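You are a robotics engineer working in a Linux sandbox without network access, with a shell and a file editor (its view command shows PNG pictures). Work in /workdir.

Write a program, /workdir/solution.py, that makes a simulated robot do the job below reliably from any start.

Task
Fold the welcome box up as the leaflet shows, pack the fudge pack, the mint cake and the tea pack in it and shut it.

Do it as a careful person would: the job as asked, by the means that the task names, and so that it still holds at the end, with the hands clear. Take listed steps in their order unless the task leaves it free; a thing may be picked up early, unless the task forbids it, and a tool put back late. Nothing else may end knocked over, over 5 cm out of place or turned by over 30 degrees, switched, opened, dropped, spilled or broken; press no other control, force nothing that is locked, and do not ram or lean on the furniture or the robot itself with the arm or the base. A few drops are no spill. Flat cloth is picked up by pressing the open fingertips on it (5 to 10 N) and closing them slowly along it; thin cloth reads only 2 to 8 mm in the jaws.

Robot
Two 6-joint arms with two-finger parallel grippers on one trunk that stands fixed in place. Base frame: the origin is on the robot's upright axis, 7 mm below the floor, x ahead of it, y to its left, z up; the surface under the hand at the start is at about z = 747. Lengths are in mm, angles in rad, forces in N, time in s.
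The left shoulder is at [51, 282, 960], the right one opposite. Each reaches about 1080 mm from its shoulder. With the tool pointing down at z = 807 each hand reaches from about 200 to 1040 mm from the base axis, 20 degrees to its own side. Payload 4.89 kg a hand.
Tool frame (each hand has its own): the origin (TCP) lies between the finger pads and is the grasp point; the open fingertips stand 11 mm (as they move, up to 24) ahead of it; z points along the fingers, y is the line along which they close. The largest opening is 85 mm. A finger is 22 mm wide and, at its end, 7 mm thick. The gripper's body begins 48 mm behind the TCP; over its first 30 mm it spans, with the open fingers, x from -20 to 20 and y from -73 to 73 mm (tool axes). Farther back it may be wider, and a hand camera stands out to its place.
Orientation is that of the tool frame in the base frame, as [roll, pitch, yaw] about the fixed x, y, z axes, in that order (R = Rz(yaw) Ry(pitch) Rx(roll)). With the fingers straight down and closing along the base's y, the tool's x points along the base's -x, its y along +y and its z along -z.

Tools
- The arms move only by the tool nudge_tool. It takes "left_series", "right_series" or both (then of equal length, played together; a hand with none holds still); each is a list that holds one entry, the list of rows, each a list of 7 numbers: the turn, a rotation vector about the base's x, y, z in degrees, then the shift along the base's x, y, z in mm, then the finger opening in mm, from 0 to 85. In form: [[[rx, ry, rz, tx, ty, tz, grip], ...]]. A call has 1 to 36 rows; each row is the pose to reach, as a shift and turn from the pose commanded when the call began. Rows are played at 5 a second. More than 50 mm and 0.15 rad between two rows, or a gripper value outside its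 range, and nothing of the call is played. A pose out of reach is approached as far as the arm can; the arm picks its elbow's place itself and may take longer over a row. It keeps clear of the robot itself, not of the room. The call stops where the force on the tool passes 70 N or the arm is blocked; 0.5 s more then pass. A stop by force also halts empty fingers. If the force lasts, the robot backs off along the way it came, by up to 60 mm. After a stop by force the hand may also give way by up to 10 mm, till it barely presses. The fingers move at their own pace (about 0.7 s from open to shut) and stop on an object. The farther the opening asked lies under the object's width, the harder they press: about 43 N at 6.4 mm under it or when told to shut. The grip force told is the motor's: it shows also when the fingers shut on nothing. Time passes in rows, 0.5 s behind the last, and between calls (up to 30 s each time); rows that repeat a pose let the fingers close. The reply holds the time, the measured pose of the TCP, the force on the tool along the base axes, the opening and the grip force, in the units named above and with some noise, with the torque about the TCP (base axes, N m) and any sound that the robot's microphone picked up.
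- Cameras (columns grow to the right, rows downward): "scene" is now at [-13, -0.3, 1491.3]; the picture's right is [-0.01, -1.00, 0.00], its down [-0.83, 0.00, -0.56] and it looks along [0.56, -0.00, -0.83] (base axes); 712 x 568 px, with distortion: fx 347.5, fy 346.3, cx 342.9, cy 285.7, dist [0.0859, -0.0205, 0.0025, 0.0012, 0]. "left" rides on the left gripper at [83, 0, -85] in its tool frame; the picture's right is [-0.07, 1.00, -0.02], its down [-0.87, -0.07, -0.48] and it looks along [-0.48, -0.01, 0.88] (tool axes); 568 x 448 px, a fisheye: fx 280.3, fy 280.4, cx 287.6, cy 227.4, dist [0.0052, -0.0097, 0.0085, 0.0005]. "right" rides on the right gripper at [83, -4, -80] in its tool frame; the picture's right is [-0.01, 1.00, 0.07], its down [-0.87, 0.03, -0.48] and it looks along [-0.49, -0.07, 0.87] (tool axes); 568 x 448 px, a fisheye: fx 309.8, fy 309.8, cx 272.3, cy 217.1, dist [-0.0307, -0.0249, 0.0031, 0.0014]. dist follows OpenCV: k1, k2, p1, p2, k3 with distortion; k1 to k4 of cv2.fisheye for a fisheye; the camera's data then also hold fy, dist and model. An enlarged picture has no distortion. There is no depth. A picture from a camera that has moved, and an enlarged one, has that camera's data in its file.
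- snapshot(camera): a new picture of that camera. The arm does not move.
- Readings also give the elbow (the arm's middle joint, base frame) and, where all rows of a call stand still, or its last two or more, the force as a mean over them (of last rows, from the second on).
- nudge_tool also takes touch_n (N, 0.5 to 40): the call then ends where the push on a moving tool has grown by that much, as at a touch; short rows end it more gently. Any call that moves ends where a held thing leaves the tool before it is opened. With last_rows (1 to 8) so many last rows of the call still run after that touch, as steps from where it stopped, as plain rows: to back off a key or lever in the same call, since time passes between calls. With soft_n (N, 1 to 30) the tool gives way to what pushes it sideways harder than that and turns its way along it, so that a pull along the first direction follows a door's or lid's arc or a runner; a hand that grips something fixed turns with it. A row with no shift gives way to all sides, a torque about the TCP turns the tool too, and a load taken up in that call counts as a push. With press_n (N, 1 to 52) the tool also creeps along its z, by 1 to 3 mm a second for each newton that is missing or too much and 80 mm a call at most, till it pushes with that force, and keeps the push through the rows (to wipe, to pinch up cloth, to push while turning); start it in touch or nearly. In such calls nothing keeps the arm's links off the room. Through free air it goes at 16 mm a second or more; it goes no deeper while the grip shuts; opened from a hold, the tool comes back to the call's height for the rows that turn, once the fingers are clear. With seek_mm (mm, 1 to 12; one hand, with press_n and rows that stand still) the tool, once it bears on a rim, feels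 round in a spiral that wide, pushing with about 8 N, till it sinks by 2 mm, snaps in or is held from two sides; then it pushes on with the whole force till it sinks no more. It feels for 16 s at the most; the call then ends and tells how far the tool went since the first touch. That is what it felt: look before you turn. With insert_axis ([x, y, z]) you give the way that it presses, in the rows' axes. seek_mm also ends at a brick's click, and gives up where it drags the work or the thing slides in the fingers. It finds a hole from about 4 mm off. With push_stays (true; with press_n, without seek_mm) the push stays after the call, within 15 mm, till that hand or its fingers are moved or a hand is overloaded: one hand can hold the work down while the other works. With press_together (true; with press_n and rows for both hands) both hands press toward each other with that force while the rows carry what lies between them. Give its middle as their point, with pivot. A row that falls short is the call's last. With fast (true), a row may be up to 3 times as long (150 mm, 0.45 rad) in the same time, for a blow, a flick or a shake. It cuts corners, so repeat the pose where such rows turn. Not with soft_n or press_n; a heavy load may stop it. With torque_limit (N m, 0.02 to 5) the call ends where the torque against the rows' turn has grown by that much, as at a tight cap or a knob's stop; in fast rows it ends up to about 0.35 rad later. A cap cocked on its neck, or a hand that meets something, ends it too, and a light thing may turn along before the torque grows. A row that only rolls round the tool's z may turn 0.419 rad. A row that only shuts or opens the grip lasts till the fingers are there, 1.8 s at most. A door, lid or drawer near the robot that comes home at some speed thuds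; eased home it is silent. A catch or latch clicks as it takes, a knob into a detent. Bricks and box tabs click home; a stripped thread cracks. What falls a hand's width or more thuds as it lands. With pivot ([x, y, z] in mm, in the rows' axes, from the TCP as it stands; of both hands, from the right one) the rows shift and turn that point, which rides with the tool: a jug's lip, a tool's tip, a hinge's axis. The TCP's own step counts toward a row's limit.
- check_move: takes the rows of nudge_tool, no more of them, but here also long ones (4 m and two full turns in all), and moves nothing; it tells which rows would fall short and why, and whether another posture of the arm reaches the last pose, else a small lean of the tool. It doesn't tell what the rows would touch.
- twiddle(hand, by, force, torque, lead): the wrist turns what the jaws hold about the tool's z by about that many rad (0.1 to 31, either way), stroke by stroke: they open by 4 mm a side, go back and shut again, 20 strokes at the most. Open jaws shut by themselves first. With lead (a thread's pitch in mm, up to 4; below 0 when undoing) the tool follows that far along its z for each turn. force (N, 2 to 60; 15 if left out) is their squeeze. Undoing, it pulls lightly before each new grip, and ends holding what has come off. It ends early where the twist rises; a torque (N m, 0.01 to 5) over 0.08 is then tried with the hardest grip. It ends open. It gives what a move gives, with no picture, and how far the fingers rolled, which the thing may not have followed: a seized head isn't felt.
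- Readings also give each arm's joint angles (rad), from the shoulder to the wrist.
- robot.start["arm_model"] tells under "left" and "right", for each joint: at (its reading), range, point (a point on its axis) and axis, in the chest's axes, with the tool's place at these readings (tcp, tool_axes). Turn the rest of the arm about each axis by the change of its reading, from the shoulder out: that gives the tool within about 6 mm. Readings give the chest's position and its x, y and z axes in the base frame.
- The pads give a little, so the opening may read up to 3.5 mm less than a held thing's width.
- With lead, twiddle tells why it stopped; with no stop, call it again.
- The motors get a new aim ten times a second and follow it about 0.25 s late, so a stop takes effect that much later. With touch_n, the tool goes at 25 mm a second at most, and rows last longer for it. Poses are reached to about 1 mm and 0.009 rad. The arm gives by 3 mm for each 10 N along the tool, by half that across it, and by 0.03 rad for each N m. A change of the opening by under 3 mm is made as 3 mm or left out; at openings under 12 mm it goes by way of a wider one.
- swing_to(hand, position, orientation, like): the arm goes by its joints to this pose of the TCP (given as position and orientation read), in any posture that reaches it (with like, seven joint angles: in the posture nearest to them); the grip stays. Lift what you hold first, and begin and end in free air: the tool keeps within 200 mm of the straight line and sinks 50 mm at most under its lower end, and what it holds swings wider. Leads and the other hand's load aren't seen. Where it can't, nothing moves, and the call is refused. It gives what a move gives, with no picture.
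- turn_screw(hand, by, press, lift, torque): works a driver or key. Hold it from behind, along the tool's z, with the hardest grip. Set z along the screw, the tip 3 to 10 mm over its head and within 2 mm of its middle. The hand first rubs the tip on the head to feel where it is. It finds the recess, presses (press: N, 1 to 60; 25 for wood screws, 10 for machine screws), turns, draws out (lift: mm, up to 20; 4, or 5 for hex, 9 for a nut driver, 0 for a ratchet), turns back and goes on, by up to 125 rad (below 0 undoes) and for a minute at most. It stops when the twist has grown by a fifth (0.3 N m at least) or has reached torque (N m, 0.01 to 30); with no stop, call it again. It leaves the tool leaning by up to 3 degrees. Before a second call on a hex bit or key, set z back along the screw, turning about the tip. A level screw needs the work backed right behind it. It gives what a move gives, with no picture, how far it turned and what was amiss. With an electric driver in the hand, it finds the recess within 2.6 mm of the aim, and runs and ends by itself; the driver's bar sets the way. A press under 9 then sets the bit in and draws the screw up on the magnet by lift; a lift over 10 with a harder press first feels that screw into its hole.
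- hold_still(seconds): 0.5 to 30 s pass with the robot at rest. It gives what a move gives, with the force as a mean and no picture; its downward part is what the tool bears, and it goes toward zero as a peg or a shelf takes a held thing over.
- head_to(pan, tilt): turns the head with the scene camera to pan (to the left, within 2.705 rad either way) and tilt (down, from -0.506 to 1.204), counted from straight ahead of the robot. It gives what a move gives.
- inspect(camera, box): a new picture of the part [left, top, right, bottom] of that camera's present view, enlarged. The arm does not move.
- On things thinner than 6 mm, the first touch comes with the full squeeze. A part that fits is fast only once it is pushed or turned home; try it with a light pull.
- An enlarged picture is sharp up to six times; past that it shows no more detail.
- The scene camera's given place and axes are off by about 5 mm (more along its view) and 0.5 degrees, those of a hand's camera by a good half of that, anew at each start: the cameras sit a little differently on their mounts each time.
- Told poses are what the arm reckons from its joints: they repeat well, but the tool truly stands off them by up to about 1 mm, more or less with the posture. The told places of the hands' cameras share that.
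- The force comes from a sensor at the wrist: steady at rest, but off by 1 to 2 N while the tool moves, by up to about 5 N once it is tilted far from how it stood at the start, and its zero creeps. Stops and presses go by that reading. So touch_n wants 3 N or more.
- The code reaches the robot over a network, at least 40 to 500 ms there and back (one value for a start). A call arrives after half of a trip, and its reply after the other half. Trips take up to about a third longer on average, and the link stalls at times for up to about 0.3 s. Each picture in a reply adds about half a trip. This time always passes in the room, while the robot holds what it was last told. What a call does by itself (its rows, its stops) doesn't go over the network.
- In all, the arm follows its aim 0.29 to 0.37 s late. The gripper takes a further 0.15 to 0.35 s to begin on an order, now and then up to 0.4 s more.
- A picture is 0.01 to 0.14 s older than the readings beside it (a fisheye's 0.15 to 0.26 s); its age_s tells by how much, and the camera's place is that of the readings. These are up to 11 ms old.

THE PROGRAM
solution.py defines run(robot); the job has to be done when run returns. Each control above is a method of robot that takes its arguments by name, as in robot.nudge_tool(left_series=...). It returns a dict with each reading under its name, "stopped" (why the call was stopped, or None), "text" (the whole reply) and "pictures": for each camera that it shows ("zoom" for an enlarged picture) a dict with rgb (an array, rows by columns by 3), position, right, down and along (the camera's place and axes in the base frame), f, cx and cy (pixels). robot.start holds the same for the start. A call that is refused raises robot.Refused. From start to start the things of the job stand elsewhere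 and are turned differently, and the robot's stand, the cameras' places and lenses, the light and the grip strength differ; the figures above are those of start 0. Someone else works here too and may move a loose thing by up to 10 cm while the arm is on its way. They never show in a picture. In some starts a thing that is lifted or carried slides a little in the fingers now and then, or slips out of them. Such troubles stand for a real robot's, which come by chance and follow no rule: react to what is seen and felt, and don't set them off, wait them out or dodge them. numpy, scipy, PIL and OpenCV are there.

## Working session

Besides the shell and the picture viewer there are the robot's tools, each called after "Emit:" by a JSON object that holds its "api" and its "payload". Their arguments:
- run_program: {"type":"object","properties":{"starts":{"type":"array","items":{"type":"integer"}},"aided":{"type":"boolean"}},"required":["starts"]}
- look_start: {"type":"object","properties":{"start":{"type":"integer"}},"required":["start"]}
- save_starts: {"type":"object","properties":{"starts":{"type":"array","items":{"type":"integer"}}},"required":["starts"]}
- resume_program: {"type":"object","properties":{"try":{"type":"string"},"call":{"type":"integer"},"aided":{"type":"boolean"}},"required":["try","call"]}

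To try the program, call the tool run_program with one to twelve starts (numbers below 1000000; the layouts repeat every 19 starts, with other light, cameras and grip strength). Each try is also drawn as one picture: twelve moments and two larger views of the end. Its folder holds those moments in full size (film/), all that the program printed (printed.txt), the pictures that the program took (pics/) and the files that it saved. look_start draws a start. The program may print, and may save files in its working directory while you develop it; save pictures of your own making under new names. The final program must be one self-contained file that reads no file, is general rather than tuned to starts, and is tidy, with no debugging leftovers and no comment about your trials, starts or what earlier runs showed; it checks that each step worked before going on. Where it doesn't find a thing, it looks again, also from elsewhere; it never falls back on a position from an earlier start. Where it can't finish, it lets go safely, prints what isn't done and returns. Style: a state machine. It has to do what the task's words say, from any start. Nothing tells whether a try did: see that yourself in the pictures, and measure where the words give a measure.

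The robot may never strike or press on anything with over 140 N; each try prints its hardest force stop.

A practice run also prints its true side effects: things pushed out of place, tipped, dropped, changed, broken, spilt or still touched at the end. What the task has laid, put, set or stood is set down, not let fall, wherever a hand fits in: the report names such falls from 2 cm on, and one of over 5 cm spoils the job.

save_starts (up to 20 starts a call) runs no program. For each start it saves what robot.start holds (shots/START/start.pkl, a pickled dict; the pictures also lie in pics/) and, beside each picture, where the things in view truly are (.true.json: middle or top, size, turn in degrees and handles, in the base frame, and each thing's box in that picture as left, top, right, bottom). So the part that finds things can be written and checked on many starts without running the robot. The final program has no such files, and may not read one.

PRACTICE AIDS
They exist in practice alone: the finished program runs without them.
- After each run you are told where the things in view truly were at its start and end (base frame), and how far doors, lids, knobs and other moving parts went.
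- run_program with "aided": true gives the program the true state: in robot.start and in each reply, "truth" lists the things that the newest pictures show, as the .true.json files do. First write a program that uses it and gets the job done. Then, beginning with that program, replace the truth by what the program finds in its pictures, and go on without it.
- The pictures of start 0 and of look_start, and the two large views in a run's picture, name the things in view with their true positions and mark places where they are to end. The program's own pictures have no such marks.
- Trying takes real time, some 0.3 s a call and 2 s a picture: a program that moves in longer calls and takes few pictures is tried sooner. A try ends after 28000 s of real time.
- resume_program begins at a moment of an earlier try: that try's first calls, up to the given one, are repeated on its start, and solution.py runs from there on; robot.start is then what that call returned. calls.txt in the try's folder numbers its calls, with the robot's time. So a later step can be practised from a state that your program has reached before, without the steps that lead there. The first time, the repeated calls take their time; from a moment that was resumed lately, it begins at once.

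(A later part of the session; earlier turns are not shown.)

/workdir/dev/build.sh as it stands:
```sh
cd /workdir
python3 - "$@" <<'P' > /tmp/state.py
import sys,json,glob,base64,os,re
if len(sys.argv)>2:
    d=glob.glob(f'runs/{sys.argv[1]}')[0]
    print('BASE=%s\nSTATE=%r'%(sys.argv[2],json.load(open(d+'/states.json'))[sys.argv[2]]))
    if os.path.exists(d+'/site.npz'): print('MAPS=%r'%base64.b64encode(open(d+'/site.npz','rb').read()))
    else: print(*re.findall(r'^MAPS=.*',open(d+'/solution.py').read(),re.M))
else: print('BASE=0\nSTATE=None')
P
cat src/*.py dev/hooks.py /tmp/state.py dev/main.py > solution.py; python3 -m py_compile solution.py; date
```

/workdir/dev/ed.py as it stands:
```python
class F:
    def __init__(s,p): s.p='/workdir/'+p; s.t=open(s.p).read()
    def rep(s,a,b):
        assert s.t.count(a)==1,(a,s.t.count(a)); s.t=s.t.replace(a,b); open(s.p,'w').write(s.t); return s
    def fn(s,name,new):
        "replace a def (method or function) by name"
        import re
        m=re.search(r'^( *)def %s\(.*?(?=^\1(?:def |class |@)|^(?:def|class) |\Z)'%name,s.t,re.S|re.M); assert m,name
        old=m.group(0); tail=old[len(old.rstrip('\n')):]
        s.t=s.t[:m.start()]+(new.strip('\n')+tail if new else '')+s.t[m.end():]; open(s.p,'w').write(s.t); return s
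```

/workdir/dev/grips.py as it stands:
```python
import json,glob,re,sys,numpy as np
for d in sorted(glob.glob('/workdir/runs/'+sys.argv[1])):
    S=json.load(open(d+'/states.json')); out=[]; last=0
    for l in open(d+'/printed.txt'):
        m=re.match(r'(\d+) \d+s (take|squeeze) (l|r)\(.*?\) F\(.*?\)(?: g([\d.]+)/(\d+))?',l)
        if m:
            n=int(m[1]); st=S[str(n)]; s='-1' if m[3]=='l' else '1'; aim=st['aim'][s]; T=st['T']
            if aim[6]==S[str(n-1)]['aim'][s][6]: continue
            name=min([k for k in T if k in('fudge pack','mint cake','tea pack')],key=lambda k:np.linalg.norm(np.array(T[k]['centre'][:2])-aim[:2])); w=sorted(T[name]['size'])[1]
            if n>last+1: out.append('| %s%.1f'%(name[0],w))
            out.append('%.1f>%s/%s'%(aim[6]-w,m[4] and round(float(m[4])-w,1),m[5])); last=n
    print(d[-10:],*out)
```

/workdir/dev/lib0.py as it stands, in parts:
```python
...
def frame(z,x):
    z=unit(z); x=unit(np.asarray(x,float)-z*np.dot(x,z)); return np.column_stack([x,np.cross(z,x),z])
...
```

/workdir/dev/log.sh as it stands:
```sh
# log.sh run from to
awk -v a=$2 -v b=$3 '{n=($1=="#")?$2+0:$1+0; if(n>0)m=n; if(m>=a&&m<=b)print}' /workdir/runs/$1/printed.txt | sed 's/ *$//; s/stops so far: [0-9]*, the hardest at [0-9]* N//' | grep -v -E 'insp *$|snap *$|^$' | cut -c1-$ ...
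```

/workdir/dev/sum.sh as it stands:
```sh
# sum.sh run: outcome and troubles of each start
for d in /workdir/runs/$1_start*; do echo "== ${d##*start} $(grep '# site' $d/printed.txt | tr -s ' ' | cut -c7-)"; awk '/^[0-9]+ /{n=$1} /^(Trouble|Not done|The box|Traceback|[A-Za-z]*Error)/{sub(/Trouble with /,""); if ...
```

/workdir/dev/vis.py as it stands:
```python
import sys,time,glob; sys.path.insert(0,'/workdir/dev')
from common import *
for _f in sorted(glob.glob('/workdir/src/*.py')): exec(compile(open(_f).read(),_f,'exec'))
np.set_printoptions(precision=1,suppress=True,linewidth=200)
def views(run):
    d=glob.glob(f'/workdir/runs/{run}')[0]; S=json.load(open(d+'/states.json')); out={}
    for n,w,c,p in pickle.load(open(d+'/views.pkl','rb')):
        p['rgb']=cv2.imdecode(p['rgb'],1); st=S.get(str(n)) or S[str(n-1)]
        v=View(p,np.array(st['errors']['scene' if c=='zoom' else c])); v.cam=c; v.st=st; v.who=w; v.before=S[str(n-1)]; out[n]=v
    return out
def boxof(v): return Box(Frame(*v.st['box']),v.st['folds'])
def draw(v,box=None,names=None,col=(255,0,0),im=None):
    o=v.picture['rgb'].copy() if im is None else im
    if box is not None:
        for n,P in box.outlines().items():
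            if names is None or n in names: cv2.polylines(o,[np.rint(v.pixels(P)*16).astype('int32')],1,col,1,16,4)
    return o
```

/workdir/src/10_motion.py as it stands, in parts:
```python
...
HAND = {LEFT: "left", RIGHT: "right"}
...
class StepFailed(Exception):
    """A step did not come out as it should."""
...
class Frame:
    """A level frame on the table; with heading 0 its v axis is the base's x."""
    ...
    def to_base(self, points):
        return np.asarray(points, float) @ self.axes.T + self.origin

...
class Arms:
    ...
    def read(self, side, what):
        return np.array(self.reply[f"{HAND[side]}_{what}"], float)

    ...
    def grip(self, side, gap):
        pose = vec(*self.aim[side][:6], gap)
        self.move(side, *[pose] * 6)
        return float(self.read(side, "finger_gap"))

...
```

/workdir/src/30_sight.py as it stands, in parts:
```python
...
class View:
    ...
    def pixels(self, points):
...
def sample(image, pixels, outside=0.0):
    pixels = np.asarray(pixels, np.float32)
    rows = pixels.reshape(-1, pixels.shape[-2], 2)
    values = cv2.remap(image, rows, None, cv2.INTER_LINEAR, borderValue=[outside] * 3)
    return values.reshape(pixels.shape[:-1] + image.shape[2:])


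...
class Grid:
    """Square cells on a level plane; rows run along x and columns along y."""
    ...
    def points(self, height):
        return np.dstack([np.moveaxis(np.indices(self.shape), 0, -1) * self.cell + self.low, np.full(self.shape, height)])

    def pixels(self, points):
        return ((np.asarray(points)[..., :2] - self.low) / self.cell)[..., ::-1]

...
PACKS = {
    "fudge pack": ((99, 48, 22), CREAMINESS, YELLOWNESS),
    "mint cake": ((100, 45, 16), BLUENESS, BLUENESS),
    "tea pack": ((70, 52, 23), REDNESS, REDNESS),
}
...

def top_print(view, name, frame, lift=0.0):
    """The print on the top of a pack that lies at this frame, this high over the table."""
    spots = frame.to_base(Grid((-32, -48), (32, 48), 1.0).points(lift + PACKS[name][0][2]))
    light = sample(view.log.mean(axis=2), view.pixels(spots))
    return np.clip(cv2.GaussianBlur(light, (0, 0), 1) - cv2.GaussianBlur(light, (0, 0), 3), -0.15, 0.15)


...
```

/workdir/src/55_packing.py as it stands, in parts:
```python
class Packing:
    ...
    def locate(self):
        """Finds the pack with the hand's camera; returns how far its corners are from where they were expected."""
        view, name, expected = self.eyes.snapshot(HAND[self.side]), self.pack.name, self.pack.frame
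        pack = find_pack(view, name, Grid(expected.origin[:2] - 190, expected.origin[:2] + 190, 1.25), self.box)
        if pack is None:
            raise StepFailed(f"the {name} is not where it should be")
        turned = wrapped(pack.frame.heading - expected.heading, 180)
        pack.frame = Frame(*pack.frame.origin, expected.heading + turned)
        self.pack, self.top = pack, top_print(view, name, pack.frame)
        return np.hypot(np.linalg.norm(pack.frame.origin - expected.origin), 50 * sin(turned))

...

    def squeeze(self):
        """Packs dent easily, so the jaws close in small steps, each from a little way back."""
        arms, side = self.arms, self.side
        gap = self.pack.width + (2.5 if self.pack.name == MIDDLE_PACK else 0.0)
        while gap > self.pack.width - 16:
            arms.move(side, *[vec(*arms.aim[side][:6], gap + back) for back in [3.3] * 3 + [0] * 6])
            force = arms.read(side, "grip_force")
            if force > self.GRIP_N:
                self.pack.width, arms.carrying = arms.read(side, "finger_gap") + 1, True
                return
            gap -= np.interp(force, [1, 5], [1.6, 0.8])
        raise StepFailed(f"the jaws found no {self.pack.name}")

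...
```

```bash
cd /workdir && cp -r src bak/src_064 && python3 - <<'E'
exec(open('dev/ed.py').read())
F('src/30_sight.py').rep('def top_print(','''def top_width(view, pack):
    """A pack's width between the outermost edges of its top, seen from over it."""
    grid, width = Grid((pack.width / 2 - 4, -0.4 * pack.length), (pack.width / 2 + 5, 0.4 * pack.length), 0.25), 0.0
    for side in HAND:
        spots = pack.frame.to_base(grid.points(PACKS[pack.name][0][2]) * (side, 1, 1))
        blue = sample(view.log, view.pixels(spots))[..., 2]
        fall = np.maximum(-np.median(ndimage.gaussian_filter1d(blue, 1.5, axis=0, order=1), axis=1), 0)
        edges = np.flatnonzero((fall >= 0.35 * fall.max()) & (fall == ndimage.maximum_filter1d(fall, 5)))
        width += grid.low[0] + edges[-1] * grid.cell
    return width + (-0.3 if pack.name == "fudge pack" else 0.5)


def top_print(''')
F('src/55_packing.py').rep('''        pack.frame = Frame(*pack.frame.origin, expected.heading + turned)
''','''        pack.frame, pack.width = Frame(*pack.frame.origin, expected.heading + turned), top_width(view, pack)
''').fn('squeeze','''    def squeeze(self):
        """A deep bite would dent the pack, and jaws that barely touch it rattle."""
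        arms, side = self.arms, self.side
        for bite in (3.9, 5.2, 6.5, 8.0):
            arms.grip(side, self.pack.width + 7)
            gap = arms.grip(side, self.pack.width - bite)
            if arms.read(side, "grip_force") > self.GRIP_N:
                self.pack.width, arms.carrying = gap + 1, True
                return
        raise StepFailed(f"the jaws found no {self.pack.name}")
''')
E
grep -n -A14 "def squeeze" src/55_packing.py; sed -i "s/if aim\[6\]==S\[str(n-1)\]\['aim'\]\[s\]\[6\]: continue/if aim[6]>=S[str(n-1)]['aim'][s][6]: last+=last==n-1; out+=['!']*(aim[6]==S[str(n-1)]['aim'][s][6] and m[2]=='squeeze'); continue/" dev/grips.py; sh dev/build.sh
```

```text
81:    def squeeze(self):
82-        """A deep bite would dent the pack, and jaws that barely touch it rattle."""
83-        arms, side = self.arms, self.side
84-        for bite in (3.9, 5.2, 6.5, 8.0):
85-            arms.grip(side, self.pack.width + 7)
86-            gap = arms.grip(side, self.pack.width - bite)
87-            if arms.read(side, "grip_force") > self.GRIP_N:
88-                self.pack.width, arms.carrying = gap + 1, True
89-                return
90-        raise StepFailed(f"the jaws found no {self.pack.name}")
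91-
92-    def is_held(self):
93-        return self.arms.read(self.side, "grip_force") > 2
94-
95-    def carry(self, *poses):
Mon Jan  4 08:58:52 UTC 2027
```

Emit:
{"api": "run_program", "payload": {"starts": [9,11,13,15,16,18,14,7], "aided": true}}

```text
start 9: the program ran to its end; ended at 810 s after 343 calls; force stops 0; side effects: none; picture: runs/068_start9/film.png
truly, at the start (base frame, mm): welcome box middle [569.0, 29.0, 741.0], turned -72.0 degrees; fudge pack middle [664.0, 336.0, 751.0], turned 121.0 degrees; welcome box inside top [573.0, 31.0, 743.0], turned -72.0 degrees; mint cake middle [638.0, -319.0, 748.0], turned -121.0 degrees; tea pack middle [874.0, -237.0, 752.0], turned 68.0 degrees; welcome box right inner wall middle [634.0, -165.0, 741.0], turned to 0.0 degrees (shut 90.0, open 0.0); welcome box left back ear middle [618.0, 181.0, 741.0], turned to 0.0 degrees (shut 90.0, open 0.0); welcome box left lid wing middle [714.0, 199.0, 741.0], turned to 0.0 degrees (shut 90.0, open 0.0); welcome box left inner wall middle [505.0, 223.0, 741.0], turned to 0.0 degrees (shut 90.0, open 0.0); welcome box left wall top middle [516.0, 190.0, 741.0], turned to 0.0 degrees (shut 90.0, open 0.0); welcome box right wall top middle [623.0, -132.0, 741.0], turned to 0.0 degrees (shut 90.0, open 0.0); welcome box left outer wall middle [527.0, 157.0, 741.0], turned to 0.0 degrees (shut 90.0, open 0.0); welcome box right outer wall middle [612.0, -99.0, 741.0], turned to 0.0 degrees (shut 90.0, open 0.0); welcome box back wall middle [660.0, 59.0, 741.0], turned to -0.0 degrees (shut 90.0, open 0.0); welcome box lid middle [749.0, 89.0, 741.0], turned to -0.0 degrees (shut 90.0, open 0.0); welcome box right back ear middle [699.0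, -63.0, 741.0], turned to 0.0 degrees (shut 90.0, open 0.0)
truly, at the end (base frame, mm): welcome box middle [605.0, 19.0, 741.0], turned -96.0 degrees; fudge pack middle [613.0, 86.0, 754.0], turned 174.0 degrees; mint cake middle [604.0, -44.0, 751.0], turned 179.0 degrees; welcome box left wall top middle [616.0, 119.0, 805.0], turned to 85.9 degrees (shut 90.0, open 0.0); welcome box left front ear middle [580.0, 123.0, 772.0], turned to 89.6 degrees (shut 90.0, open 0.0); welcome box right wall top middle [595.0, -80.0, 805.0], turned to 84.4 degrees (shut 90.0, open 0.0); welcome box left outer wall middle [616.0, 122.0, 773.0], turned to 89.6 degrees (shut 90.0, open 0.0); welcome box left lid wing middle [614.0, 111.0, 780.0], turned to 89.0 degrees (shut 90.0, open 0.0)
truly, parts that move: welcome box right inner wall turns from 90 (shut) to 0 (open) degrees: 0 at the start, 0 to 108.8 on the way, 94.9 at the end; welcome box left back ear turns from 90 (shut) to 0 (open) degrees: 0 at the start, -27.6 to 158.9 on the way, 89.6 at the end; welcome box left lid wing turns from 90 (shut) to 0 (open) degrees: 0 at the start, -1.1 to 96.6 on the way, 89 at the end; welcome box left inner wall turns from 90 (shut) to 0 (open) degrees: 0 at the start, 0 to 107.9 on the way, 93.4 at the end; welcome box left wall top turns from 90 (shut) to 0 (open) degrees: 0 at the start, -0.1 to 98.9 on the way, 85.9 at the end; welcome box right wall top turns from 90 (shut) to 0 (open) degrees: 0 at the start, 0 to 98.6 on the way, 84.4 at the end; welcome box left outer wall turns from 90 (shut) to 0 (open) degrees: 0 at the start, 0 to 90.4 on the way, 89.6 at the end; welcome box right outer wall turns from 90 (shut) to 0 (open) degrees: 0 at the start, 0 to 90.4 on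 the way, 89.6 at the end

start 11: the program ran to its end; ended at 799 s after 353 calls; force stops 0; side effects: none; picture: runs/068_start11/film.png
truly, at the start (base frame, mm): welcome box middle [443.0, -152.0, 732.0], turned -62.0 degrees; fudge pack middle [538.0, -476.0, 741.0], turned -120.0 degrees; welcome box inside top [447.0, -150.0, 734.0], turned -62.0 degrees; mint cake middle [384.0, 318.0, 738.0], turned 46.0 degrees; tea pack middle [384.0, -377.0, 742.0], turned -17.0 degrees; welcome box lid middle [611.0, -63.0, 732.0], turned to -0.0 degrees (shut 90.0, open 0.0); welcome box left lid wing middle [558.0, 40.0, 732.0], turned to 0.0 degrees (shut 90.0, open 0.0); welcome box back wall middle [528.0, -107.0, 732.0], turned to -0.0 degrees (shut 90.0, open 0.0); welcome box left back ear middle [467.0, 6.0, 732.0], turned to 0.0 degrees (shut 90.0, open 0.0); welcome box tuck flap middle [691.0, -21.0, 732.0], turned to -0.0 degrees (shut 90.0, open 0.0); welcome box right lid wing middle [666.0, -164.0, 732.0], turned to 0.0 degrees (shut 90.0, open 0.0); welcome box left outer wall middle [380.0, -32.0, 732.0], turned to 0.0 degrees (shut 90.0, open 0.0); welcome box right back ear middle [587.0, -221.0, 732.0], turned to 0.0 degrees (shut 90.0, open 0.0); welcome box left wall top middle [364.0, -1.0, 732.0], turned to 0.0 degrees (shut 90.0, open 0.0); welcome box left inner wall middle [348.0, 29.0, 732.0], turned to 0.0 degrees (shut 90.0, open 0.0); box leaflet middle [859.0, 69.0, 863.0], turned -86.0 degrees
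truly, at the end (base frame, mm): welcome box middle [563.0, -26.0, 732.0], turned -90.0 degrees; fudge pack middle [561.0, -91.0, 744.0], turned 180.0 degrees; mint cake middle [566.0, 35.0, 741.0], turned -4.0 degrees; welcome box right wall top middle [564.0, -126.0, 795.0], turned to 85.7 degrees (shut 90.0, open 0.0); welcome box right front ear middle [528.0, -126.0, 763.0], turned to 89.6 degrees (shut 90.0, open 0.0); welcome box right outer wall middle [564.0, -129.0, 764.0], turned to 89.6 degrees (shut 90.0, open 0.0); welcome box right lid wing middle [563.0, -118.0, 771.0], turned to 89.0 degrees (shut 90.0, open 0.0); welcome box right inner wall middle [564.0, -122.0, 765.0], turned to 93.6 degrees (shut 90.0, open 0.0); welcome box left wall top middle [563.0, 75.0, 795.0], turned to 86.6 degrees (shut 90.0, open 0.0); welcome box left front ear middle [527.0, 74.0, 763.0], turned to 89.6 degrees (shut 90.0, open 0.0)
truly, parts that move: welcome box lid turns from 90 (shut) to 0 (open) degrees: -0 at the start, -24.4 to 89.9 on the way, 89.9 at the end; welcome box left lid wing turns from 90 (shut) to 0 (open) degrees: 0 at the start, 0 to 95.1 on the way, 89 at the end; welcome box back wall turns from 90 (shut) to 0 (open) degrees: -0 at the start, -0 to 148.4 on the way, 91.2 at the end; welcome box left back ear turns from 90 (shut) to 0 (open) degrees: 0 at the start, -29.3 to 160.7 on the way, 89.6 at the end; welcome box tuck flap turns from 90 (shut) to 0 (open) degrees: -0 at the start, -4 to 107.6 on the way, 89.8 at the end; welcome box right lid wing turns from 90 (shut) to 0 (open) degrees: 0 at the start, 0 to 97.3 on the way, 89 at the end; welcome box left outer wall turns from 90 (shut) to 0 (open) degrees: 0 at the start, 0 to 90.4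 on the way, 89.6 at the end; welcome box right back ear turns from 90 (shut) to 0 (open) degrees: 0 at the start, -29.3 to 159.3 on the way, 89.6 at the end

start 13: the program ran to its end; ended at 855 s after 323 calls; force stops 0; side effects: none; picture: runs/068_start13/film.png
truly, at the start (base frame, mm): welcome box middle [585.0, 78.0, 751.0], turned -108.0 degrees; fudge pack middle [639.0, -382.0, 761.0], turned -82.0 degrees; welcome box inside top [589.0, 77.0, 753.0], turned -108.0 degrees; mint cake middle [626.0, -166.0, 758.0], turned -68.0 degrees; tea pack middle [657.0, 431.0, 762.0], turned 13.0 degrees; welcome box right inner wall middle [523.0, -117.0, 751.0], turned to 0.0 degrees (shut 90.0, open 0.0); welcome box right wall top middle [533.0, -84.0, 751.0], turned to 0.0 degrees (shut 90.0, open 0.0); welcome box left front ear middle [535.0, 229.0, 751.0], turned to 0.0 degrees (shut 90.0, open 0.0); welcome box left outer wall middle [626.0, 206.0, 751.0], turned to 0.0 degrees (shut 90.0, open 0.0); welcome box left wall top middle [637.0, 240.0, 751.0], turned to 0.0 degrees (shut 90.0, open 0.0); welcome box right outer wall middle [544.0, -51.0, 751.0], turned to 0.0 degrees (shut 90.0, open 0.0); welcome box left inner wall middle [647.0, 272.0, 751.0], turned to 0.0 degrees (shut 90.0, open 0.0); welcome box right back ear middle [636.0, -73.0, 751.0], turned to 0.0 degrees (shut 90.0, open 0.0); welcome box front wall middle [494.0, 107.0, 751.0], turned to 0.0 degrees (shut 90.0, open 0.0); welcome box right front ear middle [456.0, -16.0, 751.0], turned to -0.0 degrees (shut 90.0, open 0.0); welcome box left back ear middle [714.0, 172.0, 751.0], turned to 0.0 degrees (shut 90.0, open 0.0)
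truly, at the end (base frame, mm): welcome box middle [601.0, 25.0, 751.0], turned -96.0 degrees; fudge pack middle [596.0, -42.0, 764.0], turned -6.0 degrees; welcome box inside top [605.0, 25.0, 753.0], turned -96.0 degrees; mint cake middle [608.0, 89.0, 761.0], turned -9.0 degrees; tea pack middle [601.0, 24.0, 765.0], turned -4.0 degrees; welcome box left wall top middle [611.0, 125.0, 815.0], turned to 86.0 degrees (shut 90.0, open 0.0); welcome box left front ear middle [576.0, 129.0, 782.0], turned to 89.6 degrees (shut 90.0, open 0.0); welcome box left outer wall middle [612.0, 128.0, 783.0], turned to 89.6 degrees (shut 90.0, open 0.0); welcome box left lid wing middle [610.0, 117.0, 789.0], turned to 89.0 degrees (shut 90.0, open 0.0); welcome box left inner wall middle [611.0, 121.0, 784.0], turned to 93.4 degrees (shut 90.0, open 0.0); welcome box right wall top middle [591.0, -74.0, 815.0], turned to 84.3 degrees (shut 90.0, open 0.0)
truly, parts that move: welcome box right inner wall turns from 90 (shut) to 0 (open) degrees: 0 at the start, 0 to 108.4 on the way, 95 at the end; welcome box right wall top turns from 90 (shut) to 0 (open) degrees: 0 at the start, 0 to 99.2 on the way, 84.3 at the end; welcome box left front ear turns from 90 (shut) to 0 (open) degrees: 0 at the start, -37.7 to 163.7 on the way, 89.6 at the end; welcome box left outer wall turns from 90 (shut) to 0 (open) degrees: 0 at the start, 0 to 90.4 on the way, 89.6 at the end; welcome box left wall top turns from 90 (shut) to 0 (open) degrees: 0 at the start, 0 to 99.3 on the way, 86 at the end; welcome box right outer wall turns from 90 (shut) to 0 (open) degrees: 0 at the start, 0 to 90.4 on the way, 89.6 at the end; welcome box left inner wall turns from 90 (shut) to 0 (open) degrees: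 0 at the start, 0 to 109.5 on the way, 93.4 at the end; welcome box right back ear turns from 90 (shut) to 0 (open) degrees: 0 at the start, -27.7 to 160.5 on the way, 89.6 at the end

start 15: the program ran to its end; ended at 800 s after 356 calls; force stops 0; side effects: none; picture: runs/068_start15/film.png
truly, at the start (base frame, mm): welcome box middle [573.0, 146.0, 735.0], turned -91.0 degrees; fudge pack middle [785.0, 325.0, 743.0], turned -4.0 degrees; welcome box inside top [577.0, 146.0, 736.0], turned -91.0 degrees; mint cake middle [567.0, -294.0, 742.0], turned 115.0 degrees; tea pack middle [668.0, -141.0, 746.0], turned 74.0 degrees; welcome box right inner wall middle [570.0, -58.0, 735.0], turned to 0.0 degrees (shut 90.0, open 0.0); welcome box left back ear middle [669.0, 273.0, 735.0], turned to 0.0 degrees (shut 90.0, open 0.0); welcome box right wall top middle [570.0, -24.0, 735.0], turned to 0.0 degrees (shut 90.0, open 0.0); welcome box left outer wall middle [575.0, 281.0, 735.0], turned to 0.0 degrees (shut 90.0, open 0.0); welcome box left wall top middle [575.0, 316.0, 735.0], turned to 0.0 degrees (shut 90.0, open 0.0); welcome box left lid wing middle [765.0, 259.0, 735.0], turned to 0.0 degrees (shut 90.0, open 0.0); welcome box left inner wall middle [575.0, 350.0, 735.0], turned to 0.0 degrees (shut 90.0, open 0.0); welcome box right outer wall middle [571.0, 11.0, 735.0], turned to 0.0 degrees (shut 90.0, open 0.0); welcome box back wall middle [668.0, 145.0, 735.0], turned to -0.0 degrees (shut 90.0, open 0.0); welcome box right front ear middle [477.0, 19.0, 735.0], turned to -0.0 degrees (shut 90.0, open 0.0); welcome box lid middle [762.0, 143.0, 735.0], turned to -0.0 degrees (shut 90.0, open 0.0)
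truly, at the end (base frame, mm): welcome box middle [595.0, 38.0, 735.0], turned -93.0 degrees; fudge pack middle [599.0, 101.0, 746.0], turned -3.0 degrees; mint cake middle [592.0, -25.0, 745.0], turned -179.0 degrees; tea pack middle [594.0, 37.0, 749.0], turned -2.0 degrees; welcome box left wall top middle [600.0, 138.0, 798.0], turned to 85.7 degrees (shut 90.0, open 0.0); welcome box left front ear middle [564.0, 140.0, 765.0], turned to 89.6 degrees (shut 90.0, open 0.0); welcome box left outer wall middle [600.0, 141.0, 766.0], turned to 89.6 degrees (shut 90.0, open 0.0); welcome box left lid wing middle [599.0, 130.0, 774.0], turned to 89.0 degrees (shut 90.0, open 0.0); welcome box left inner wall middle [600.0, 134.0, 767.0], turned to 93.6 degrees (shut 90.0, open 0.0)
truly, parts that move: welcome box right inner wall turns from 90 (shut) to 0 (open) degrees: 0 at the start, 0 to 109 on the way, 93.1 at the end; welcome box left back ear turns from 90 (shut) to 0 (open) degrees: 0 at the start, -27.3 to 159.6 on the way, 89.6 at the end; welcome box right wall top turns from 90 (shut) to 0 (open) degrees: 0 at the start, -0.1 to 99 on the way, 86.3 at the end; welcome box left outer wall turns from 90 (shut) to 0 (open) degrees: 0 at the start, 0 to 90.4 on the way, 89.6 at the end; welcome box left wall top turns from 90 (shut) to 0 (open) degrees: 0 at the start, -0.1 to 99.3 on the way, 85.7 at the end; welcome box left lid wing turns from 90 (shut) to 0 (open) degrees: 0 at the start, -2 to 96.5 on the way, 89 at the end; welcome box left inner wall turns from 90 (shut) to 0 (open) degrees: 0 at the start, 0 to 107.9 on the way, 93.6 at the end; welcome box right outer wall turns from 90 (shut) to 0 (open) degrees: 0 at the start, 0 to 90.4 on the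 way, 89.6 at the end

start 16: the program ran to its end; ended at 668 s after 383 calls; force stops 0; side effects: none; picture: runs/068_start16/film.png
truly, at the start (base frame, mm): welcome box middle [513.0, -2.0, 736.0], turned -88.0 degrees; fudge pack middle [722.0, -291.0, 746.0], turned 165.0 degrees; welcome box inside top [517.0, -2.0, 738.0], turned -88.0 degrees; mint cake middle [629.0, 321.0, 743.0], turned 12.0 degrees; tea pack middle [743.0, -182.0, 747.0], turned 103.0 degrees; welcome box left lid wing middle [699.0, 120.0, 736.0], turned to 0.0 degrees (shut 90.0, open 0.0); welcome box left back ear middle [602.0, 129.0, 736.0], turned to 0.0 degrees (shut 90.0, open 0.0); welcome box left inner wall middle [506.0, 202.0, 736.0], turned to 0.0 degrees (shut 90.0, open 0.0); welcome box left wall top middle [507.0, 167.0, 736.0], turned to 0.0 degrees (shut 90.0, open 0.0); welcome box left outer wall middle [508.0, 132.0, 736.0], turned to 0.0 degrees (shut 90.0, open 0.0); welcome box lid middle [702.0, 4.0, 736.0], turned to -0.0 degrees (shut 90.0, open 0.0); welcome box right inner wall middle [520.0, -206.0, 736.0], turned to 0.0 degrees (shut 90.0, open 0.0); box leaflet middle [979.0, 89.0, 868.0], turned -81.0 degrees; welcome box tuck flap middle [792.0, 7.0, 736.0], turned to -0.0 degrees (shut 90.0, open 0.0); welcome box back wall middle [608.0, 1.0, 736.0], turned to -0.0 degrees (shut 90.0, open 0.0); welcome box right back ear middle [611.0, -128.0, 736.0], turned to 0.0 degrees (shut 90.0, open 0.0)
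truly, at the end (base frame, mm): welcome box middle [587.0, 1.0, 736.0], turned -102.0 degrees; fudge pack middle [722.0, -291.0, 746.0], turned 165.0 degrees; welcome box inside top [591.0, 0.0, 738.0], turned -102.0 degrees; mint cake middle [629.0, 321.0, 743.0], turned 12.0 degrees; tea pack middle [743.0, -182.0, 747.0], turned 103.0 degrees; welcome box right lid wing middle [628.0, -127.0, 863.0], turned to 1.4 degrees (shut 90.0, open 0.0); welcome box right wall top middle [566.0, -97.0, 800.0], turned to 84.3 degrees (shut 90.0, open 0.0); welcome box right front ear middle [531.0, -90.0, 767.0], turned to 89.6 degrees (shut 90.0, open 0.0); welcome box left wall top middle [608.0, 98.0, 800.0], turned to 85.8 degrees (shut 90.0, open 0.0); welcome box right outer wall middle [565.0, -101.0, 768.0], turned to 89.6 degrees (shut 90.0, open 0.0); welcome box left lid wing middle [677.0, 99.0, 863.0], turned to 0.0 degrees (shut 90.0, open 0.0); welcome box left front ear middle [573.0, 106.0, 767.0], turned to 89.6 degrees (shut 90.0, open 0.0); welcome box right inner wall middle [567.0, -94.0, 769.0], turned to 95.0 degrees (shut 90.0, open 0.0)
truly, parts that move: welcome box left lid wing turns from 90 (shut) to 0 (open) degrees: 0 at the start, 0 to 0 on the way, 0 at the end; welcome box left back ear turns from 90 (shut) to 0 (open) degrees: 0 at the start, -27.8 to 156 on the way, 89.6 at the end; welcome box left inner wall turns from 90 (shut) to 0 (open) degrees: 0 at the start, 0 to 106.8 on the way, 93.6 at the end; welcome box left wall top turns from 90 (shut) to 0 (open) degrees: 0 at the start, -0.1 to 99.2 on the way, 85.8 at the end; welcome box left outer wall turns from 90 (shut) to 0 (open) degrees: 0 at the start, 0 to 90.4 on the way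, 89.6 at the end; welcome box lid turns from 90 (shut) to 0 (open) degrees: -0 at the start, -23.2 to 34.5 on the way, -1.6 at the end; welcome box right inner wall turns from 90 (shut) to 0 (open) degrees: 0 at the start, 0 to 109.3 on the way, 95 at the end; welcome box tuck flap turns from 90 (shut) to 0 (open) degrees: -0 at the start, -3.7 to 0.5 on the way, -1 at the end

start 18: the program ran to its end; ended at 661 s after 345 calls; force stops 0; side effects: none; picture: runs/068_start18/film.png
truly, at the start (base frame, mm): welcome box middle [622.0, 22.0, 737.0], turned -116.0 degrees; fudge pack middle [586.0, 353.0, 747.0], turned 25.0 degrees; welcome box inside top [625.0, 20.0, 739.0], turned -116.0 degrees; mint cake middle [672.0, -325.0, 744.0], turned -130.0 degrees; tea pack middle [526.0, -314.0, 748.0], turned -4.0 degrees; welcome box left wall top middle [695.0, 175.0, 737.0], turned to 0.0 degrees (shut 90.0, open 0.0); welcome box left inner wall middle [710.0, 206.0, 737.0], turned to 0.0 degrees (shut 90.0, open 0.0); welcome box left outer wall middle [680.0, 143.0, 737.0], turned to -0.0 degrees (shut 90.0, open 0.0); welcome box left front ear middle [593.0, 178.0, 738.0], turned to -0.0 degrees (shut 90.0, open 0.0); welcome box left back ear middle [762.0, 97.0, 738.0], turned to 0.0 degrees (shut 90.0, open 0.0); welcome box right inner wall middle [533.0, -162.0, 738.0], turned to 0.0 degrees (shut 90.0, open 0.0); welcome box front wall middle [536.0, 63.0, 738.0], turned to 0.0 degrees (shut 90.0, open 0.0); welcome box right wall top middle [548.0, -131.0, 738.0], turned to 0.0 degrees (shut 90.0, open 0.0); welcome box right outer wall middle [563.0, -100.0, 738.0], turned to 0.0 degrees (shut 90.0, open 0.0); welcome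 box right back ear middle [651.0, -135.0, 737.0], turned to 0.0 degrees (shut 90.0, open 0.0); welcome box back wall middle [708.0, -20.0, 737.0], turned to -0.0 degrees (shut 90.0, open 0.0)
truly, at the end (base frame, mm): welcome box middle [587.0, 23.0, 737.0], turned -93.0 degrees; fudge pack middle [590.0, 85.0, 750.0], turned -2.0 degrees; welcome box inside top [591.0, 23.0, 739.0], turned -93.0 degrees; mint cake middle [585.0, -39.0, 747.0], turned -179.0 degrees; tea pack middle [570.0, -234.0, 748.0], turned -3.0 degrees; welcome box left lid wing middle [661.0, 135.0, 864.0], turned to 0.0 degrees (shut 90.0, open 0.0); welcome box left wall top middle [593.0, 123.0, 801.0], turned to 86.2 degrees (shut 90.0, open 0.0); welcome box right lid wing middle [647.0, -96.0, 864.0], turned to 1.4 degrees (shut 90.0, open 0.0); welcome box left outer wall middle [593.0, 127.0, 769.0], turned to 89.6 degrees (shut 90.0, open 0.0); welcome box left inner wall middle [592.0, 119.0, 770.0], turned to 93.1 degrees (shut 90.0, open 0.0); welcome box right wall top middle [581.0, -77.0, 801.0], turned to 84.3 degrees (shut 90.0, open 0.0)
truly, parts that move: welcome box left wall top turns from 90 (shut) to 0 (open) degrees: 0 at the start, 0 to 99.1 on the way, 86.2 at the end; welcome box left inner wall turns from 90 (shut) to 0 (open) degrees: 0 at the start, 0 to 104.7 on the way, 93.1 at the end; welcome box left outer wall turns from 90 (shut) to 0 (open) degrees: -0 at the start, -0 to 90.4 on the way, 89.6 at the end; welcome box left front ear turns from 90 (shut) to 0 (open) degrees: -0 at the start, -37.1 to 163.8 on the way, 89.6 at the end; welcome box left back ear turns from 90 (shut) to 0 (open) degrees: 0 at the start, -26.8 to 160.2 on the way, 89.6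 at the end; welcome box right inner wall turns from 90 (shut) to 0 (open) degrees: 0 at the start, 0 to 109.1 on the way, 95 at the end; welcome box front wall turns from 90 (shut) to 0 (open) degrees: 0 at the start, 0 to 149.1 on the way, 89.4 at the end; welcome box right wall top turns from 90 (shut) to 0 (open) degrees: 0 at the start, 0 to 98.6 on the way, 84.3 at the end

start 14: the program ran to its end; ended at 846 s after 322 calls; force stops 0; side effects: none; picture: runs/068_start14/film.png
truly, at the start (base frame, mm): welcome box middle [685.0, 77.0, 734.0], turned -97.0 degrees; fudge pack middle [737.0, -354.0, 743.0], turned -48.0 degrees; welcome box inside top [689.0, 76.0, 735.0], turned -97.0 degrees; mint cake middle [757.0, 368.0, 740.0], turned -46.0 degrees; tea pack middle [835.0, -207.0, 744.0], turned -119.0 degrees; welcome box left inner wall middle [711.0, 279.0, 734.0], turned to 0.0 degrees (shut 90.0, open 0.0); welcome box left wall top middle [707.0, 245.0, 734.0], turned to 0.0 degrees (shut 90.0, open 0.0); welcome box left outer wall middle [703.0, 211.0, 734.0], turned to 0.0 degrees (shut 90.0, open 0.0); welcome box left front ear middle [608.0, 216.0, 734.0], turned to -0.0 degrees (shut 90.0, open 0.0); welcome box left back ear middle [795.0, 192.0, 734.0], turned to 0.0 degrees (shut 90.0, open 0.0); welcome box left lid wing middle [889.0, 167.0, 734.0], turned to 0.0 degrees (shut 90.0, open 0.0); welcome box front wall middle [591.0, 89.0, 734.0], turned to 0.0 degrees (shut 90.0, open 0.0); welcome box back wall middle [780.0, 65.0, 734.0], turned to -0.0 degrees (shut 90.0, open 0.0); welcome box right inner wall middle [660.0, -126.0, 734.0], turned to 0.0 degrees (shut 90.0, open 0.0); welcome box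 right wall top middle [664.0, -92.0, 734.0], turned to 0.0 degrees (shut 90.0, open 0.0); welcome box lid middle [873.0, 53.0, 734.0], turned to -0.0 degrees (shut 90.0, open 0.0)
truly, at the end (base frame, mm): welcome box middle [708.0, -153.0, 734.0], turned -109.0 degrees; fudge pack middle [814.0, -467.0, 743.0], turned -48.0 degrees; welcome box inside top [712.0, -155.0, 735.0], turned -109.0 degrees; mint cake middle [757.0, 368.0, 740.0], turned -46.0 degrees; tea pack middle [578.0, -482.0, 744.0], turned -117.0 degrees; welcome box right inner wall middle [668.0, -270.0, 810.0], turned to 69.4 degrees (shut 90.0, open 0.0); welcome box right wall top middle [661.0, -290.0, 786.0], turned to 16.0 degrees (shut 90.0, open 0.0); welcome box right lid wing middle [744.0, -288.0, 860.0], turned to 1.3 degrees (shut 90.0, open 0.0); welcome box right front ear middle [639.0, -236.0, 767.0], turned to 87.9 degrees (shut 90.0, open 0.0); welcome box right outer wall middle [668.0, -270.0, 758.0], turned to 51.2 degrees (shut 90.0, open 0.0); welcome box right back ear middle [711.0, -261.0, 766.0], turned to 87.5 degrees (shut 90.0, open 0.0); welcome box tuck flap middle [795.0, -183.0, 948.0], turned to -0.9 degrees (shut 90.0, open 0.0)
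truly, parts that move: welcome box left inner wall turns from 90 (shut) to 0 (open) degrees: 0 at the start, 0 to 0 on the way, -0 at the end; welcome box left wall top turns from 90 (shut) to 0 (open) degrees: 0 at the start, 0 to 0.3 on the way, 0.2 at the end; welcome box left outer wall turns from 90 (shut) to 0 (open) degrees: 0 at the start, 0 to 0.4 on the way, 0.2 at the end; welcome box left front ear turns from 90 (shut) to 0 (open) degrees: -0 at the start, -14.8 to 160.5 on the way, 90.7 at the end; welcome box left back ear turns from 90 (shut) to 0 (open) degrees: 0 at the start, -27.8 to 159.2 on the way, 88.5 at the end; welcome box left lid wing turns from 90 (shut) to 0 (open) degrees: 0 at the start, 0 to 0 on the way, 0 at the end; welcome box front wall turns from 90 (shut) to 0 (open) degrees: 0 at the start, 0 to 142 on the way, 83.9 at the end; welcome box back wall turns from 90 (shut) to 0 (open) degrees: -0 at the start, -0 to 147.8 on the way, 85.5 at the end

start 7: the program ran to its end; ended at 830 s after 312 calls; force stops 0; side effects: none; picture: runs/068_start7/film.png
truly, at the start (base frame, mm): welcome box middle [585.0, -42.0, 746.0], turned -97.0 degrees; fudge pack middle [732.0, -346.0, 756.0], turned 126.0 degrees; welcome box inside top [589.0, -43.0, 747.0], turned -97.0 degrees; mint cake middle [847.0, -276.0, 753.0], turned -89.0 degrees; tea pack middle [624.0, 324.0, 755.0], turned -56.0 degrees; welcome box left front ear middle [508.0, 97.0, 746.0], turned to -0.0 degrees (shut 90.0, open 0.0); welcome box left inner wall middle [611.0, 160.0, 746.0], turned to 0.0 degrees (shut 90.0, open 0.0); welcome box left wall top middle [606.0, 126.0, 746.0], turned to 0.0 degrees (shut 90.0, open 0.0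); welcome box left outer wall middle [602.0, 92.0, 746.0], turned to 0.0 degrees (shut 90.0, open 0.0); welcome box right inner wall middle [559.0, -245.0, 746.0], turned to 0.0 degrees (shut 90.0, open 0.0); welcome box left back ear middle [695.0, 74.0, 746.0], turned to 0.0 degrees (shut 90.0, open 0.0); welcome box right wall top middle [564.0, -211.0, 746.0], turned to 0.0 degrees (shut 90.0, open 0.0); welcome box front wall middle [490.0, -30.0, 746.0], turned to 0.0 degrees (shut 90.0, open 0.0); welcome box right outer wall middle [568.0, -176.0, 746.0], turned to 0.0 degrees (shut 90.0, open 0.0); welcome box right back ear middle [662.0, -182.0, 746.0], turned to 0.0 degrees (shut 90.0, open 0.0); welcome box right front ear middle [475.0, -158.0, 746.0], turned to -0.0 degrees (shut 90.0, open 0.0)
truly, at the end (base frame, mm): welcome box middle [589.0, -23.0, 746.0], turned -94.0 degrees; fudge pack middle [584.0, -90.0, 759.0], turned 175.0 degrees; welcome box inside top [593.0, -23.0, 747.0], turned -94.0 degrees; mint cake middle [594.0, 42.0, 756.0], turned -8.0 degrees; tea pack middle [590.0, -23.0, 758.0], turned -3.0 degrees; welcome box right wall top middle [582.0, -123.0, 809.0], turned to 82.9 degrees (shut 90.0, open 0.0); welcome box right front ear middle [546.0, -120.0, 776.0], turned to 89.6 degrees (shut 90.0, open 0.0); welcome box right outer wall middle [582.0, -126.0, 777.0], turned to 89.6 degrees (shut 90.0, open 0.0); welcome box right lid wing middle [582.0, -115.0, 784.0], turned to 89.0 degrees (shut 90.0, open 0.0); welcome box right inner wall middle [582.0, -119.0, 779.0], turned to 96.4 degrees (shut 90.0, open 0.0); welcome box left wall top middle [596.0, 77.0, 809.0], turned to 85.3 degrees (shut 90.0, open 0.0)
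truly, parts that move: welcome box left front ear turns from 90 (shut) to 0 (open) degrees: -0 at the start, -27.9 to 162.6 on the way, 89.6 at the end; welcome box left inner wall turns from 90 (shut) to 0 (open) degrees: 0 at the start, 0 to 106.9 on the way, 94 at the end; welcome box left wall top turns from 90 (shut) to 0 (open) degrees: 0 at the start, -0.1 to 98.5 on the way, 85.3 at the end; welcome box left outer wall turns from 90 (shut) to 0 (open) degrees: 0 at the start, 0 to 90.4 on the way, 89.6 at the end; welcome box right inner wall turns from 90 (shut) to 0 (open) degrees: 0 at the start, 0 to 108.8 on the way, 96.4 at the end; welcome box left back ear turns from 90 (shut) to 0 (open) degrees: 0 at the start, -27.8 to 161.9 on the way, 89.6 at the end; welcome box right wall top turns from 90 (shut) to 0 (open) degrees: 0 at the start, -0.1 to 98 on the way, 82.9 at the end; welcome box front wall turns from 90 (shut) to 0 (open) degrees: 0 at the start, 0 to 147 on the way, 89.2 at the end
```

```bash
cd /workdir && sh dev/sum.sh 068; python3 dev/grips.py '068_start*'
```

```text
== 11  1 [440. -80. 730.3] 0.0 [560. -20. 730.3] 0.0
  353 The box is folded, packed and shut.
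== 13  1 [595. 20. 749.4] -6.0 [595. 20. 749.4] -6.0
  102 folding the ears in: the box seems to have been moved
  323 The box is folded, packed and shut.
== 14  1 [ 690. -160. 731.4] -18.0 [ 690. -160. 731.4] -18.0
  191 rolling the side walls over: the inner wall is caught
  321 rolling the side walls over: it still is not right
  322 Not done: rolling the side walls over; packing the fudge pack, the mint cake and the tea pack; folding the tuck flap; shutting the lid
== 15  1 [590. 20. 732.5] -3.0 [590. 40. 732.5] -3.0
  33 moving the packs out of the way: the tea pack is not where it should be
  356 The box is folded, packed and shut.
== 16  1 [550. 20. 735.1] 3.0 [585. 0. 735.1] -12.0
  237 packing the fudge pack, the mint cake and the tea pack: cannot see the tea pack
  382 packing the fudge pack, the mint cake and the tea pack: it still is not right
  383 Not done: packing the fudge pack, the mint cake and the tea pack; folding the tuck flap; shutting the lid
== 18  1 [580. 20. 735.5] -3.0 [580. 20. 735.5] -3.0
  203 packing the fudge pack, the mint cake and the tea pack: stopped in row 6 (left hand): the held thing left the tool; the commanded pose is now the meas
  278 packing the fudge pack, the mint cake and the tea pack: stopped in row 4 (right hand): the held thing left the tool; the commanded pose is now the mea
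  289 packing the fudge pack, the mint cake and the tea pack: the tea pack is not where it should be
  344 packing the fudge pack, the mint cake and the tea pack: it still is not right
  345 Not done: packing the fudge pack, the mint cake and the tea pack; folding the tuck flap; shutting the lid
== 7  1 [585. -40. 743.4] -3.0 [585. -20. 743.4] -3.0
  312 The box is folded, packed and shut.
== 9  1 [590. 20. 739.5] -3.0 [600. 20. 739.5] -6.0
  209 packing the fudge pack, the mint cake and the tea pack: the fudge pack is not where it should be
  343 The box is folded, packed and shut.
68_start11 | f45.0 7.1>None/None -3.8>-0.5/15 | m47.0 6.6>None/None -4.3>-1.4/12 | t53.0 5.8>None/None -5.1>-0.9/17 | t53.0 6.1>None/None -4.8>-0.9/15
68_start13 | m49.0 7.2>None/None -3.7>-1.5/8 | f45.0 6.9>None/None -4.0>-1.0/9 | m49.0 7.3>None/None -3.6>-1.5/9 | t51.0 7.5>None/None -3.4>0.2/10
68_start14 | f49.0 7.0>None/None -3.9>-1.4/16 | t53.0 6.6>None/None -4.3>-1.4/17
68_start15 | t56.0 7.1>None/None -3.8>-1.2/9 | f50.0 6.8>None/None -4.1>-0.8/11 | m44.0 8.3>None/None -2.6>-0.8/7 | t56.0 7.0>None/None -3.9>-1.2/9
68_start16
68_start18 | f48.0 6.2>None/None -4.7>-1.6/12 | f48.0 6.3>None/None -4.6>-1.3/11 | m44.0 7.1>None/None -3.8>-0.8/9 | t49.0 7.4>None/None -3.5>-0.4/9
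068_start7 | f45.0 7.0>None/None -3.9>-1.0/11 | m42.0 7.1>None/None -3.8>-1.2/8 | t53.0 6.6>None/None -4.3>-0.5/12
068_start9 | f45.0 6.8>None/None -4.1>-1.0/11 | m42.0 7.4>None/None -3.5>-0.8/10 | t55.0 7.2>None/None -3.7>-1.4/10
```

```bash
cd /workdir; sh dev/log.sh 068_start18 274 296 190; cat src/40_site.py; python3 - <<'E'
exec(open('/workdir/dev/vis.py').read())
A=views('068_start16'); B=views('068_start18'); C=views('068_start15'); D=views('068_start9')
print([(n,v.who) for n,v in A.items() if 185<n<200],[(n,v.who) for n,v in B.items() if 278<n<292],[(n,v.who) for n,v in C.items() if 20<n<40],[(n,v.who) for n,v in D.items() if 200<n<216])
E
```

```text
274 593s squeeze r(339,-40,11.9) F(1,-0,0)
275 595s squeeze r(339,-39,12.4) F(1,-1,1) g48.6/9
276 596s carry r(274,-1,48.0) F(1,-2,-0) g48.6/8 t@568,-251,784,-3,t0
278 598s carry r(177,1,46.9) F(1,-1,0) t@570,-234,748,-3,t0 stopped in row 4 (right hand): the held thing left the tool; the commanded pose is now the measured one
Trouble with packing the fudge pack, the mint cake and the tea pack: stopped in row 4 (right hand): the held thing left the tool; the commanded pose is now the measured one
279 601s withdraw l(-368,-187,300.2) F(1,0,-0) r(431,-144,299.7) F(1,-0,0)
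# 280 fill_box 0.3s err(-0.3,0.5,-0.0) 0.1 a0.99 lid-3/-2 flap10/-1 Rinner92/95
#    f [-95. -39.] [-62.4   0.1  14.5]
#    m [40. 83.] [61.7  1.9 11.5]
282 603s glances head
284 604s glances head
288 607s line_up r(252,54,95.7) F(-0,-1,1)
Trouble with packing the fudge pack, the mint cake and the tea pack: the tea pack is not where it should be
290 610s withdraw l(-368,-187,300.2) F(1,0,-0) r(431,-143,300.3) F(1,-1,1)
# 291 fill_box 0.3s err(-0.4,0.2,-0.0) 0.0 a0.99 flap10/-1 Rinner92/95
#    f [-95. -39.] [-62.5  -0.1  14.5]
#    m [40. 83.] [61.6  1.4 11.5]
293 613s glances head
295 614s glances head


def from_shoulder(side, points):
    return np.linalg.norm(np.asarray(points)[..., :2] - (60, -side * 420), axis=-1)


def wrapped(degrees, period=360):
    return (degrees + period / 2) % period - period / 2


class Site:
    """Where on the table the box is folded, and which hand leads.

    The long flat blank has to fit between the table's edge and what stands behind it.
    Once the lid is up, the box can go to where both hands reach all round it.
    """

    def __init__(self, table, blank, packs):
        self.table = table
        spots = np.array([(x, y, heading) for x in range(370, 720, 5) for y in range(-200, 201, 20) for heading in range(-18, 19, 3)], float)

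        def effort(frame):
            way, turned = np.linalg.norm(spots[:, :2] - frame.origin[:2], axis=1), np.abs(wrapped(spots[:, 2] - frame.heading))
            return 0.01 * way + 0.02 * turned + 0.025 * np.abs(spots[:, 2])

        def crowding(*oblongs):
            count = 0
            for pack in packs:
                (x, y), heading = np.moveaxis(pack.outline()[:, :2] - spots[:, None, :2], -1, 0), spots[:, 2:]
                u, v = x * sin(heading) - y * cos(heading), x * cos(heading) + y * sin(heading)
                count += np.any([(np.abs(u) < half) & (v > -145) & (v < end) for half, end in oblongs], axis=(0, 2))
            return 0.8 * count

        def worth(room):
            return np.minimum(room, 0.2 * room)

        def best(scores):
            x, y, heading = spots[scores.argmax()]
            return Frame(x, y, blank.origin[2], heading)

        erect = {side: worth(self.room_erect(spots, side)) for side in HAND}
        flat = {side: worth(self.room_flat(spots, side)) + 0.5 * np.maximum(erect[side], -1) - effort(blank) - crowding((250, 140), (165, 320))
                for side in HAND}
        self.lead = RIGHT if flat[RIGHT].max() > flat[LEFT].max() - 1 else LEFT
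        self.flat = best(flat[self.lead])
        self.erect = best(erect[self.lead] - effort(self.flat) - crowding((275, 148)))
        swept = [outline for frame in self.track(blank, self.flat) for outline in Box(frame).outlines().values()]
        worked = self.erect.to_base([(-262, -135, 0), (262, -135, 0), (262, 135, 0), (-262, 135, 0)])
        pried = self.flat.to_base([(self.lead * u, v, 0) for u, v in ((80, 220), (150, 220), (150, 285), (80, 285))])
        self.margins = -TABLE_GRID.depth(TABLE_GRID.covered([*swept, worked, pried]))

    @staticmethod
    def spread(spots, points):
        """Points of the box's frame in the base frame, for each of the spots [x, y, heading]."""
        (u, v), (x, y, heading) = np.array(points, float).T, spots.T[..., None]
        return np.stack([x + u * sin(heading) + v * cos(heading), y - u * cos(heading) + v * sin(heading)], -1)

    def room_flat(self, spots, lead):
        def at(*points):
            return self.spread(spots, points)

        far_end = [(side * u, v) for side in HAND for u, v in ((25, 309), (75, 308), (87, 295), (146, 226), (236, 60))]
        return np.minimum(np.hstack([
            self.table.clearance(at(*far_end)) - 16,
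            self.table.inset(at((0, -143), (-150, -105), (150, -105), (-270, -10), (270, -10))),
            0.3 * (830 - from_shoulder(lead, at((lead * 150, 225)))),
            0.3 * (from_shoulder(-lead, at((-lead * 255, -160))) - 265)]).min(axis=1), 10)

    def room_erect(self, spots, lead):
        def at(*points):
            return self.spread(spots, points)

        return np.minimum(0.3 * np.hstack([
            self.table.clearance(at(*[(u, v) for u in (-200, -100, 0, 100, 200) for v in (60, 150)])) - 25,
            self.table.inset(at((0, -100), (-270, -20), (270, -20))) - 20,
            830 - from_shoulder(lead, at((lead * 150, 225))),
            at((-88, -307), (88, -307))[..., 0] - 226,
            *[from_shoulder(side, at((side * 361, -112), (side * 88, -307))) - (290, 330) for side in HAND]]).min(axis=1), 10)

    def track(self, start, goal):
        """Frames that take the flat blank to the goal, clear of what stands behind it."""
        way, turned, frames = goal.origin - start.origin, wrapped(goal.heading - start.heading), []
        for share in np.linspace(0, 1, int(max(np.linalg.norm(way) / 20, abs(turned) / 5)) + 2):
            blank = Box(Frame(*start.origin + way * share, start.heading + turned * share))
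            rim = blank.edges(blank.frame.origin)[:, 0]
            clear = [back for back in range(0, 100, 3) if self.table.clearance(rim - (back, 0, 0)).min() > 12]
            frames.append(blank.moved(-clear[0] if clear and 0 < share < 1 else 0, 0, 0).frame)
        return frames

    def hand_for(self, pack):
        """The hand on the pack's side of the box; for a pack in line with the box, the nearer one."""
        u = self.erect.from_base(pack.frame.origin)[0]
        return RIGHT if (u if abs(u) > 150 else -pack.frame.origin[1]) > 0 else LEFT

    def is_in_the_way(self, pack):
        return sample(self.margins, TABLE_GRID.pixels([*pack.outline(), pack.frame.origin])).min() < 8

    def place_aside(self, pack, side, others):
        """The nearest spot out of the way where this hand can pick the pack up again."""
        spots = TABLE_GRID.points(pack.frame.origin[2])
        reach = from_shoulder(side, spots)
        room = np.min([self.margins - 76, self.table.insets - 100, self.table.clearances - 130, reach - 380, 830 - reach,
                       spots[..., 0] - 340, 560 - np.abs(spots[..., 1]), side * self.erect.from_base(spots)[..., 0] - 250,
                       *[np.linalg.norm(spots - other.frame.origin, axis=2) - 125 for other in others]], axis=0)
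        score = np.minimum(room, 0) - 0.05 * np.linalg.norm(spots - pack.frame.origin, axis=2)
        return spots.reshape(-1, 3)[score.argmax()]
[(189, 'look'), (192, 'confirm_place')] [(280, 'look'), (281, 'glances'), (283, 'glances'), (285, 'glances'), (289, 'locate'), (291, 'look')] [(21, 'glances'), (25, 'locate'), (27, 'offset_from'), (29, 'locate'), (31, 'locate'), (33, 'locate'), (35, 'glances'), (39, 'locate')] [(204, 'look'), (205, 'glances'), (209, 'locate'), (211, 'look'), (212, 'glances')]
```

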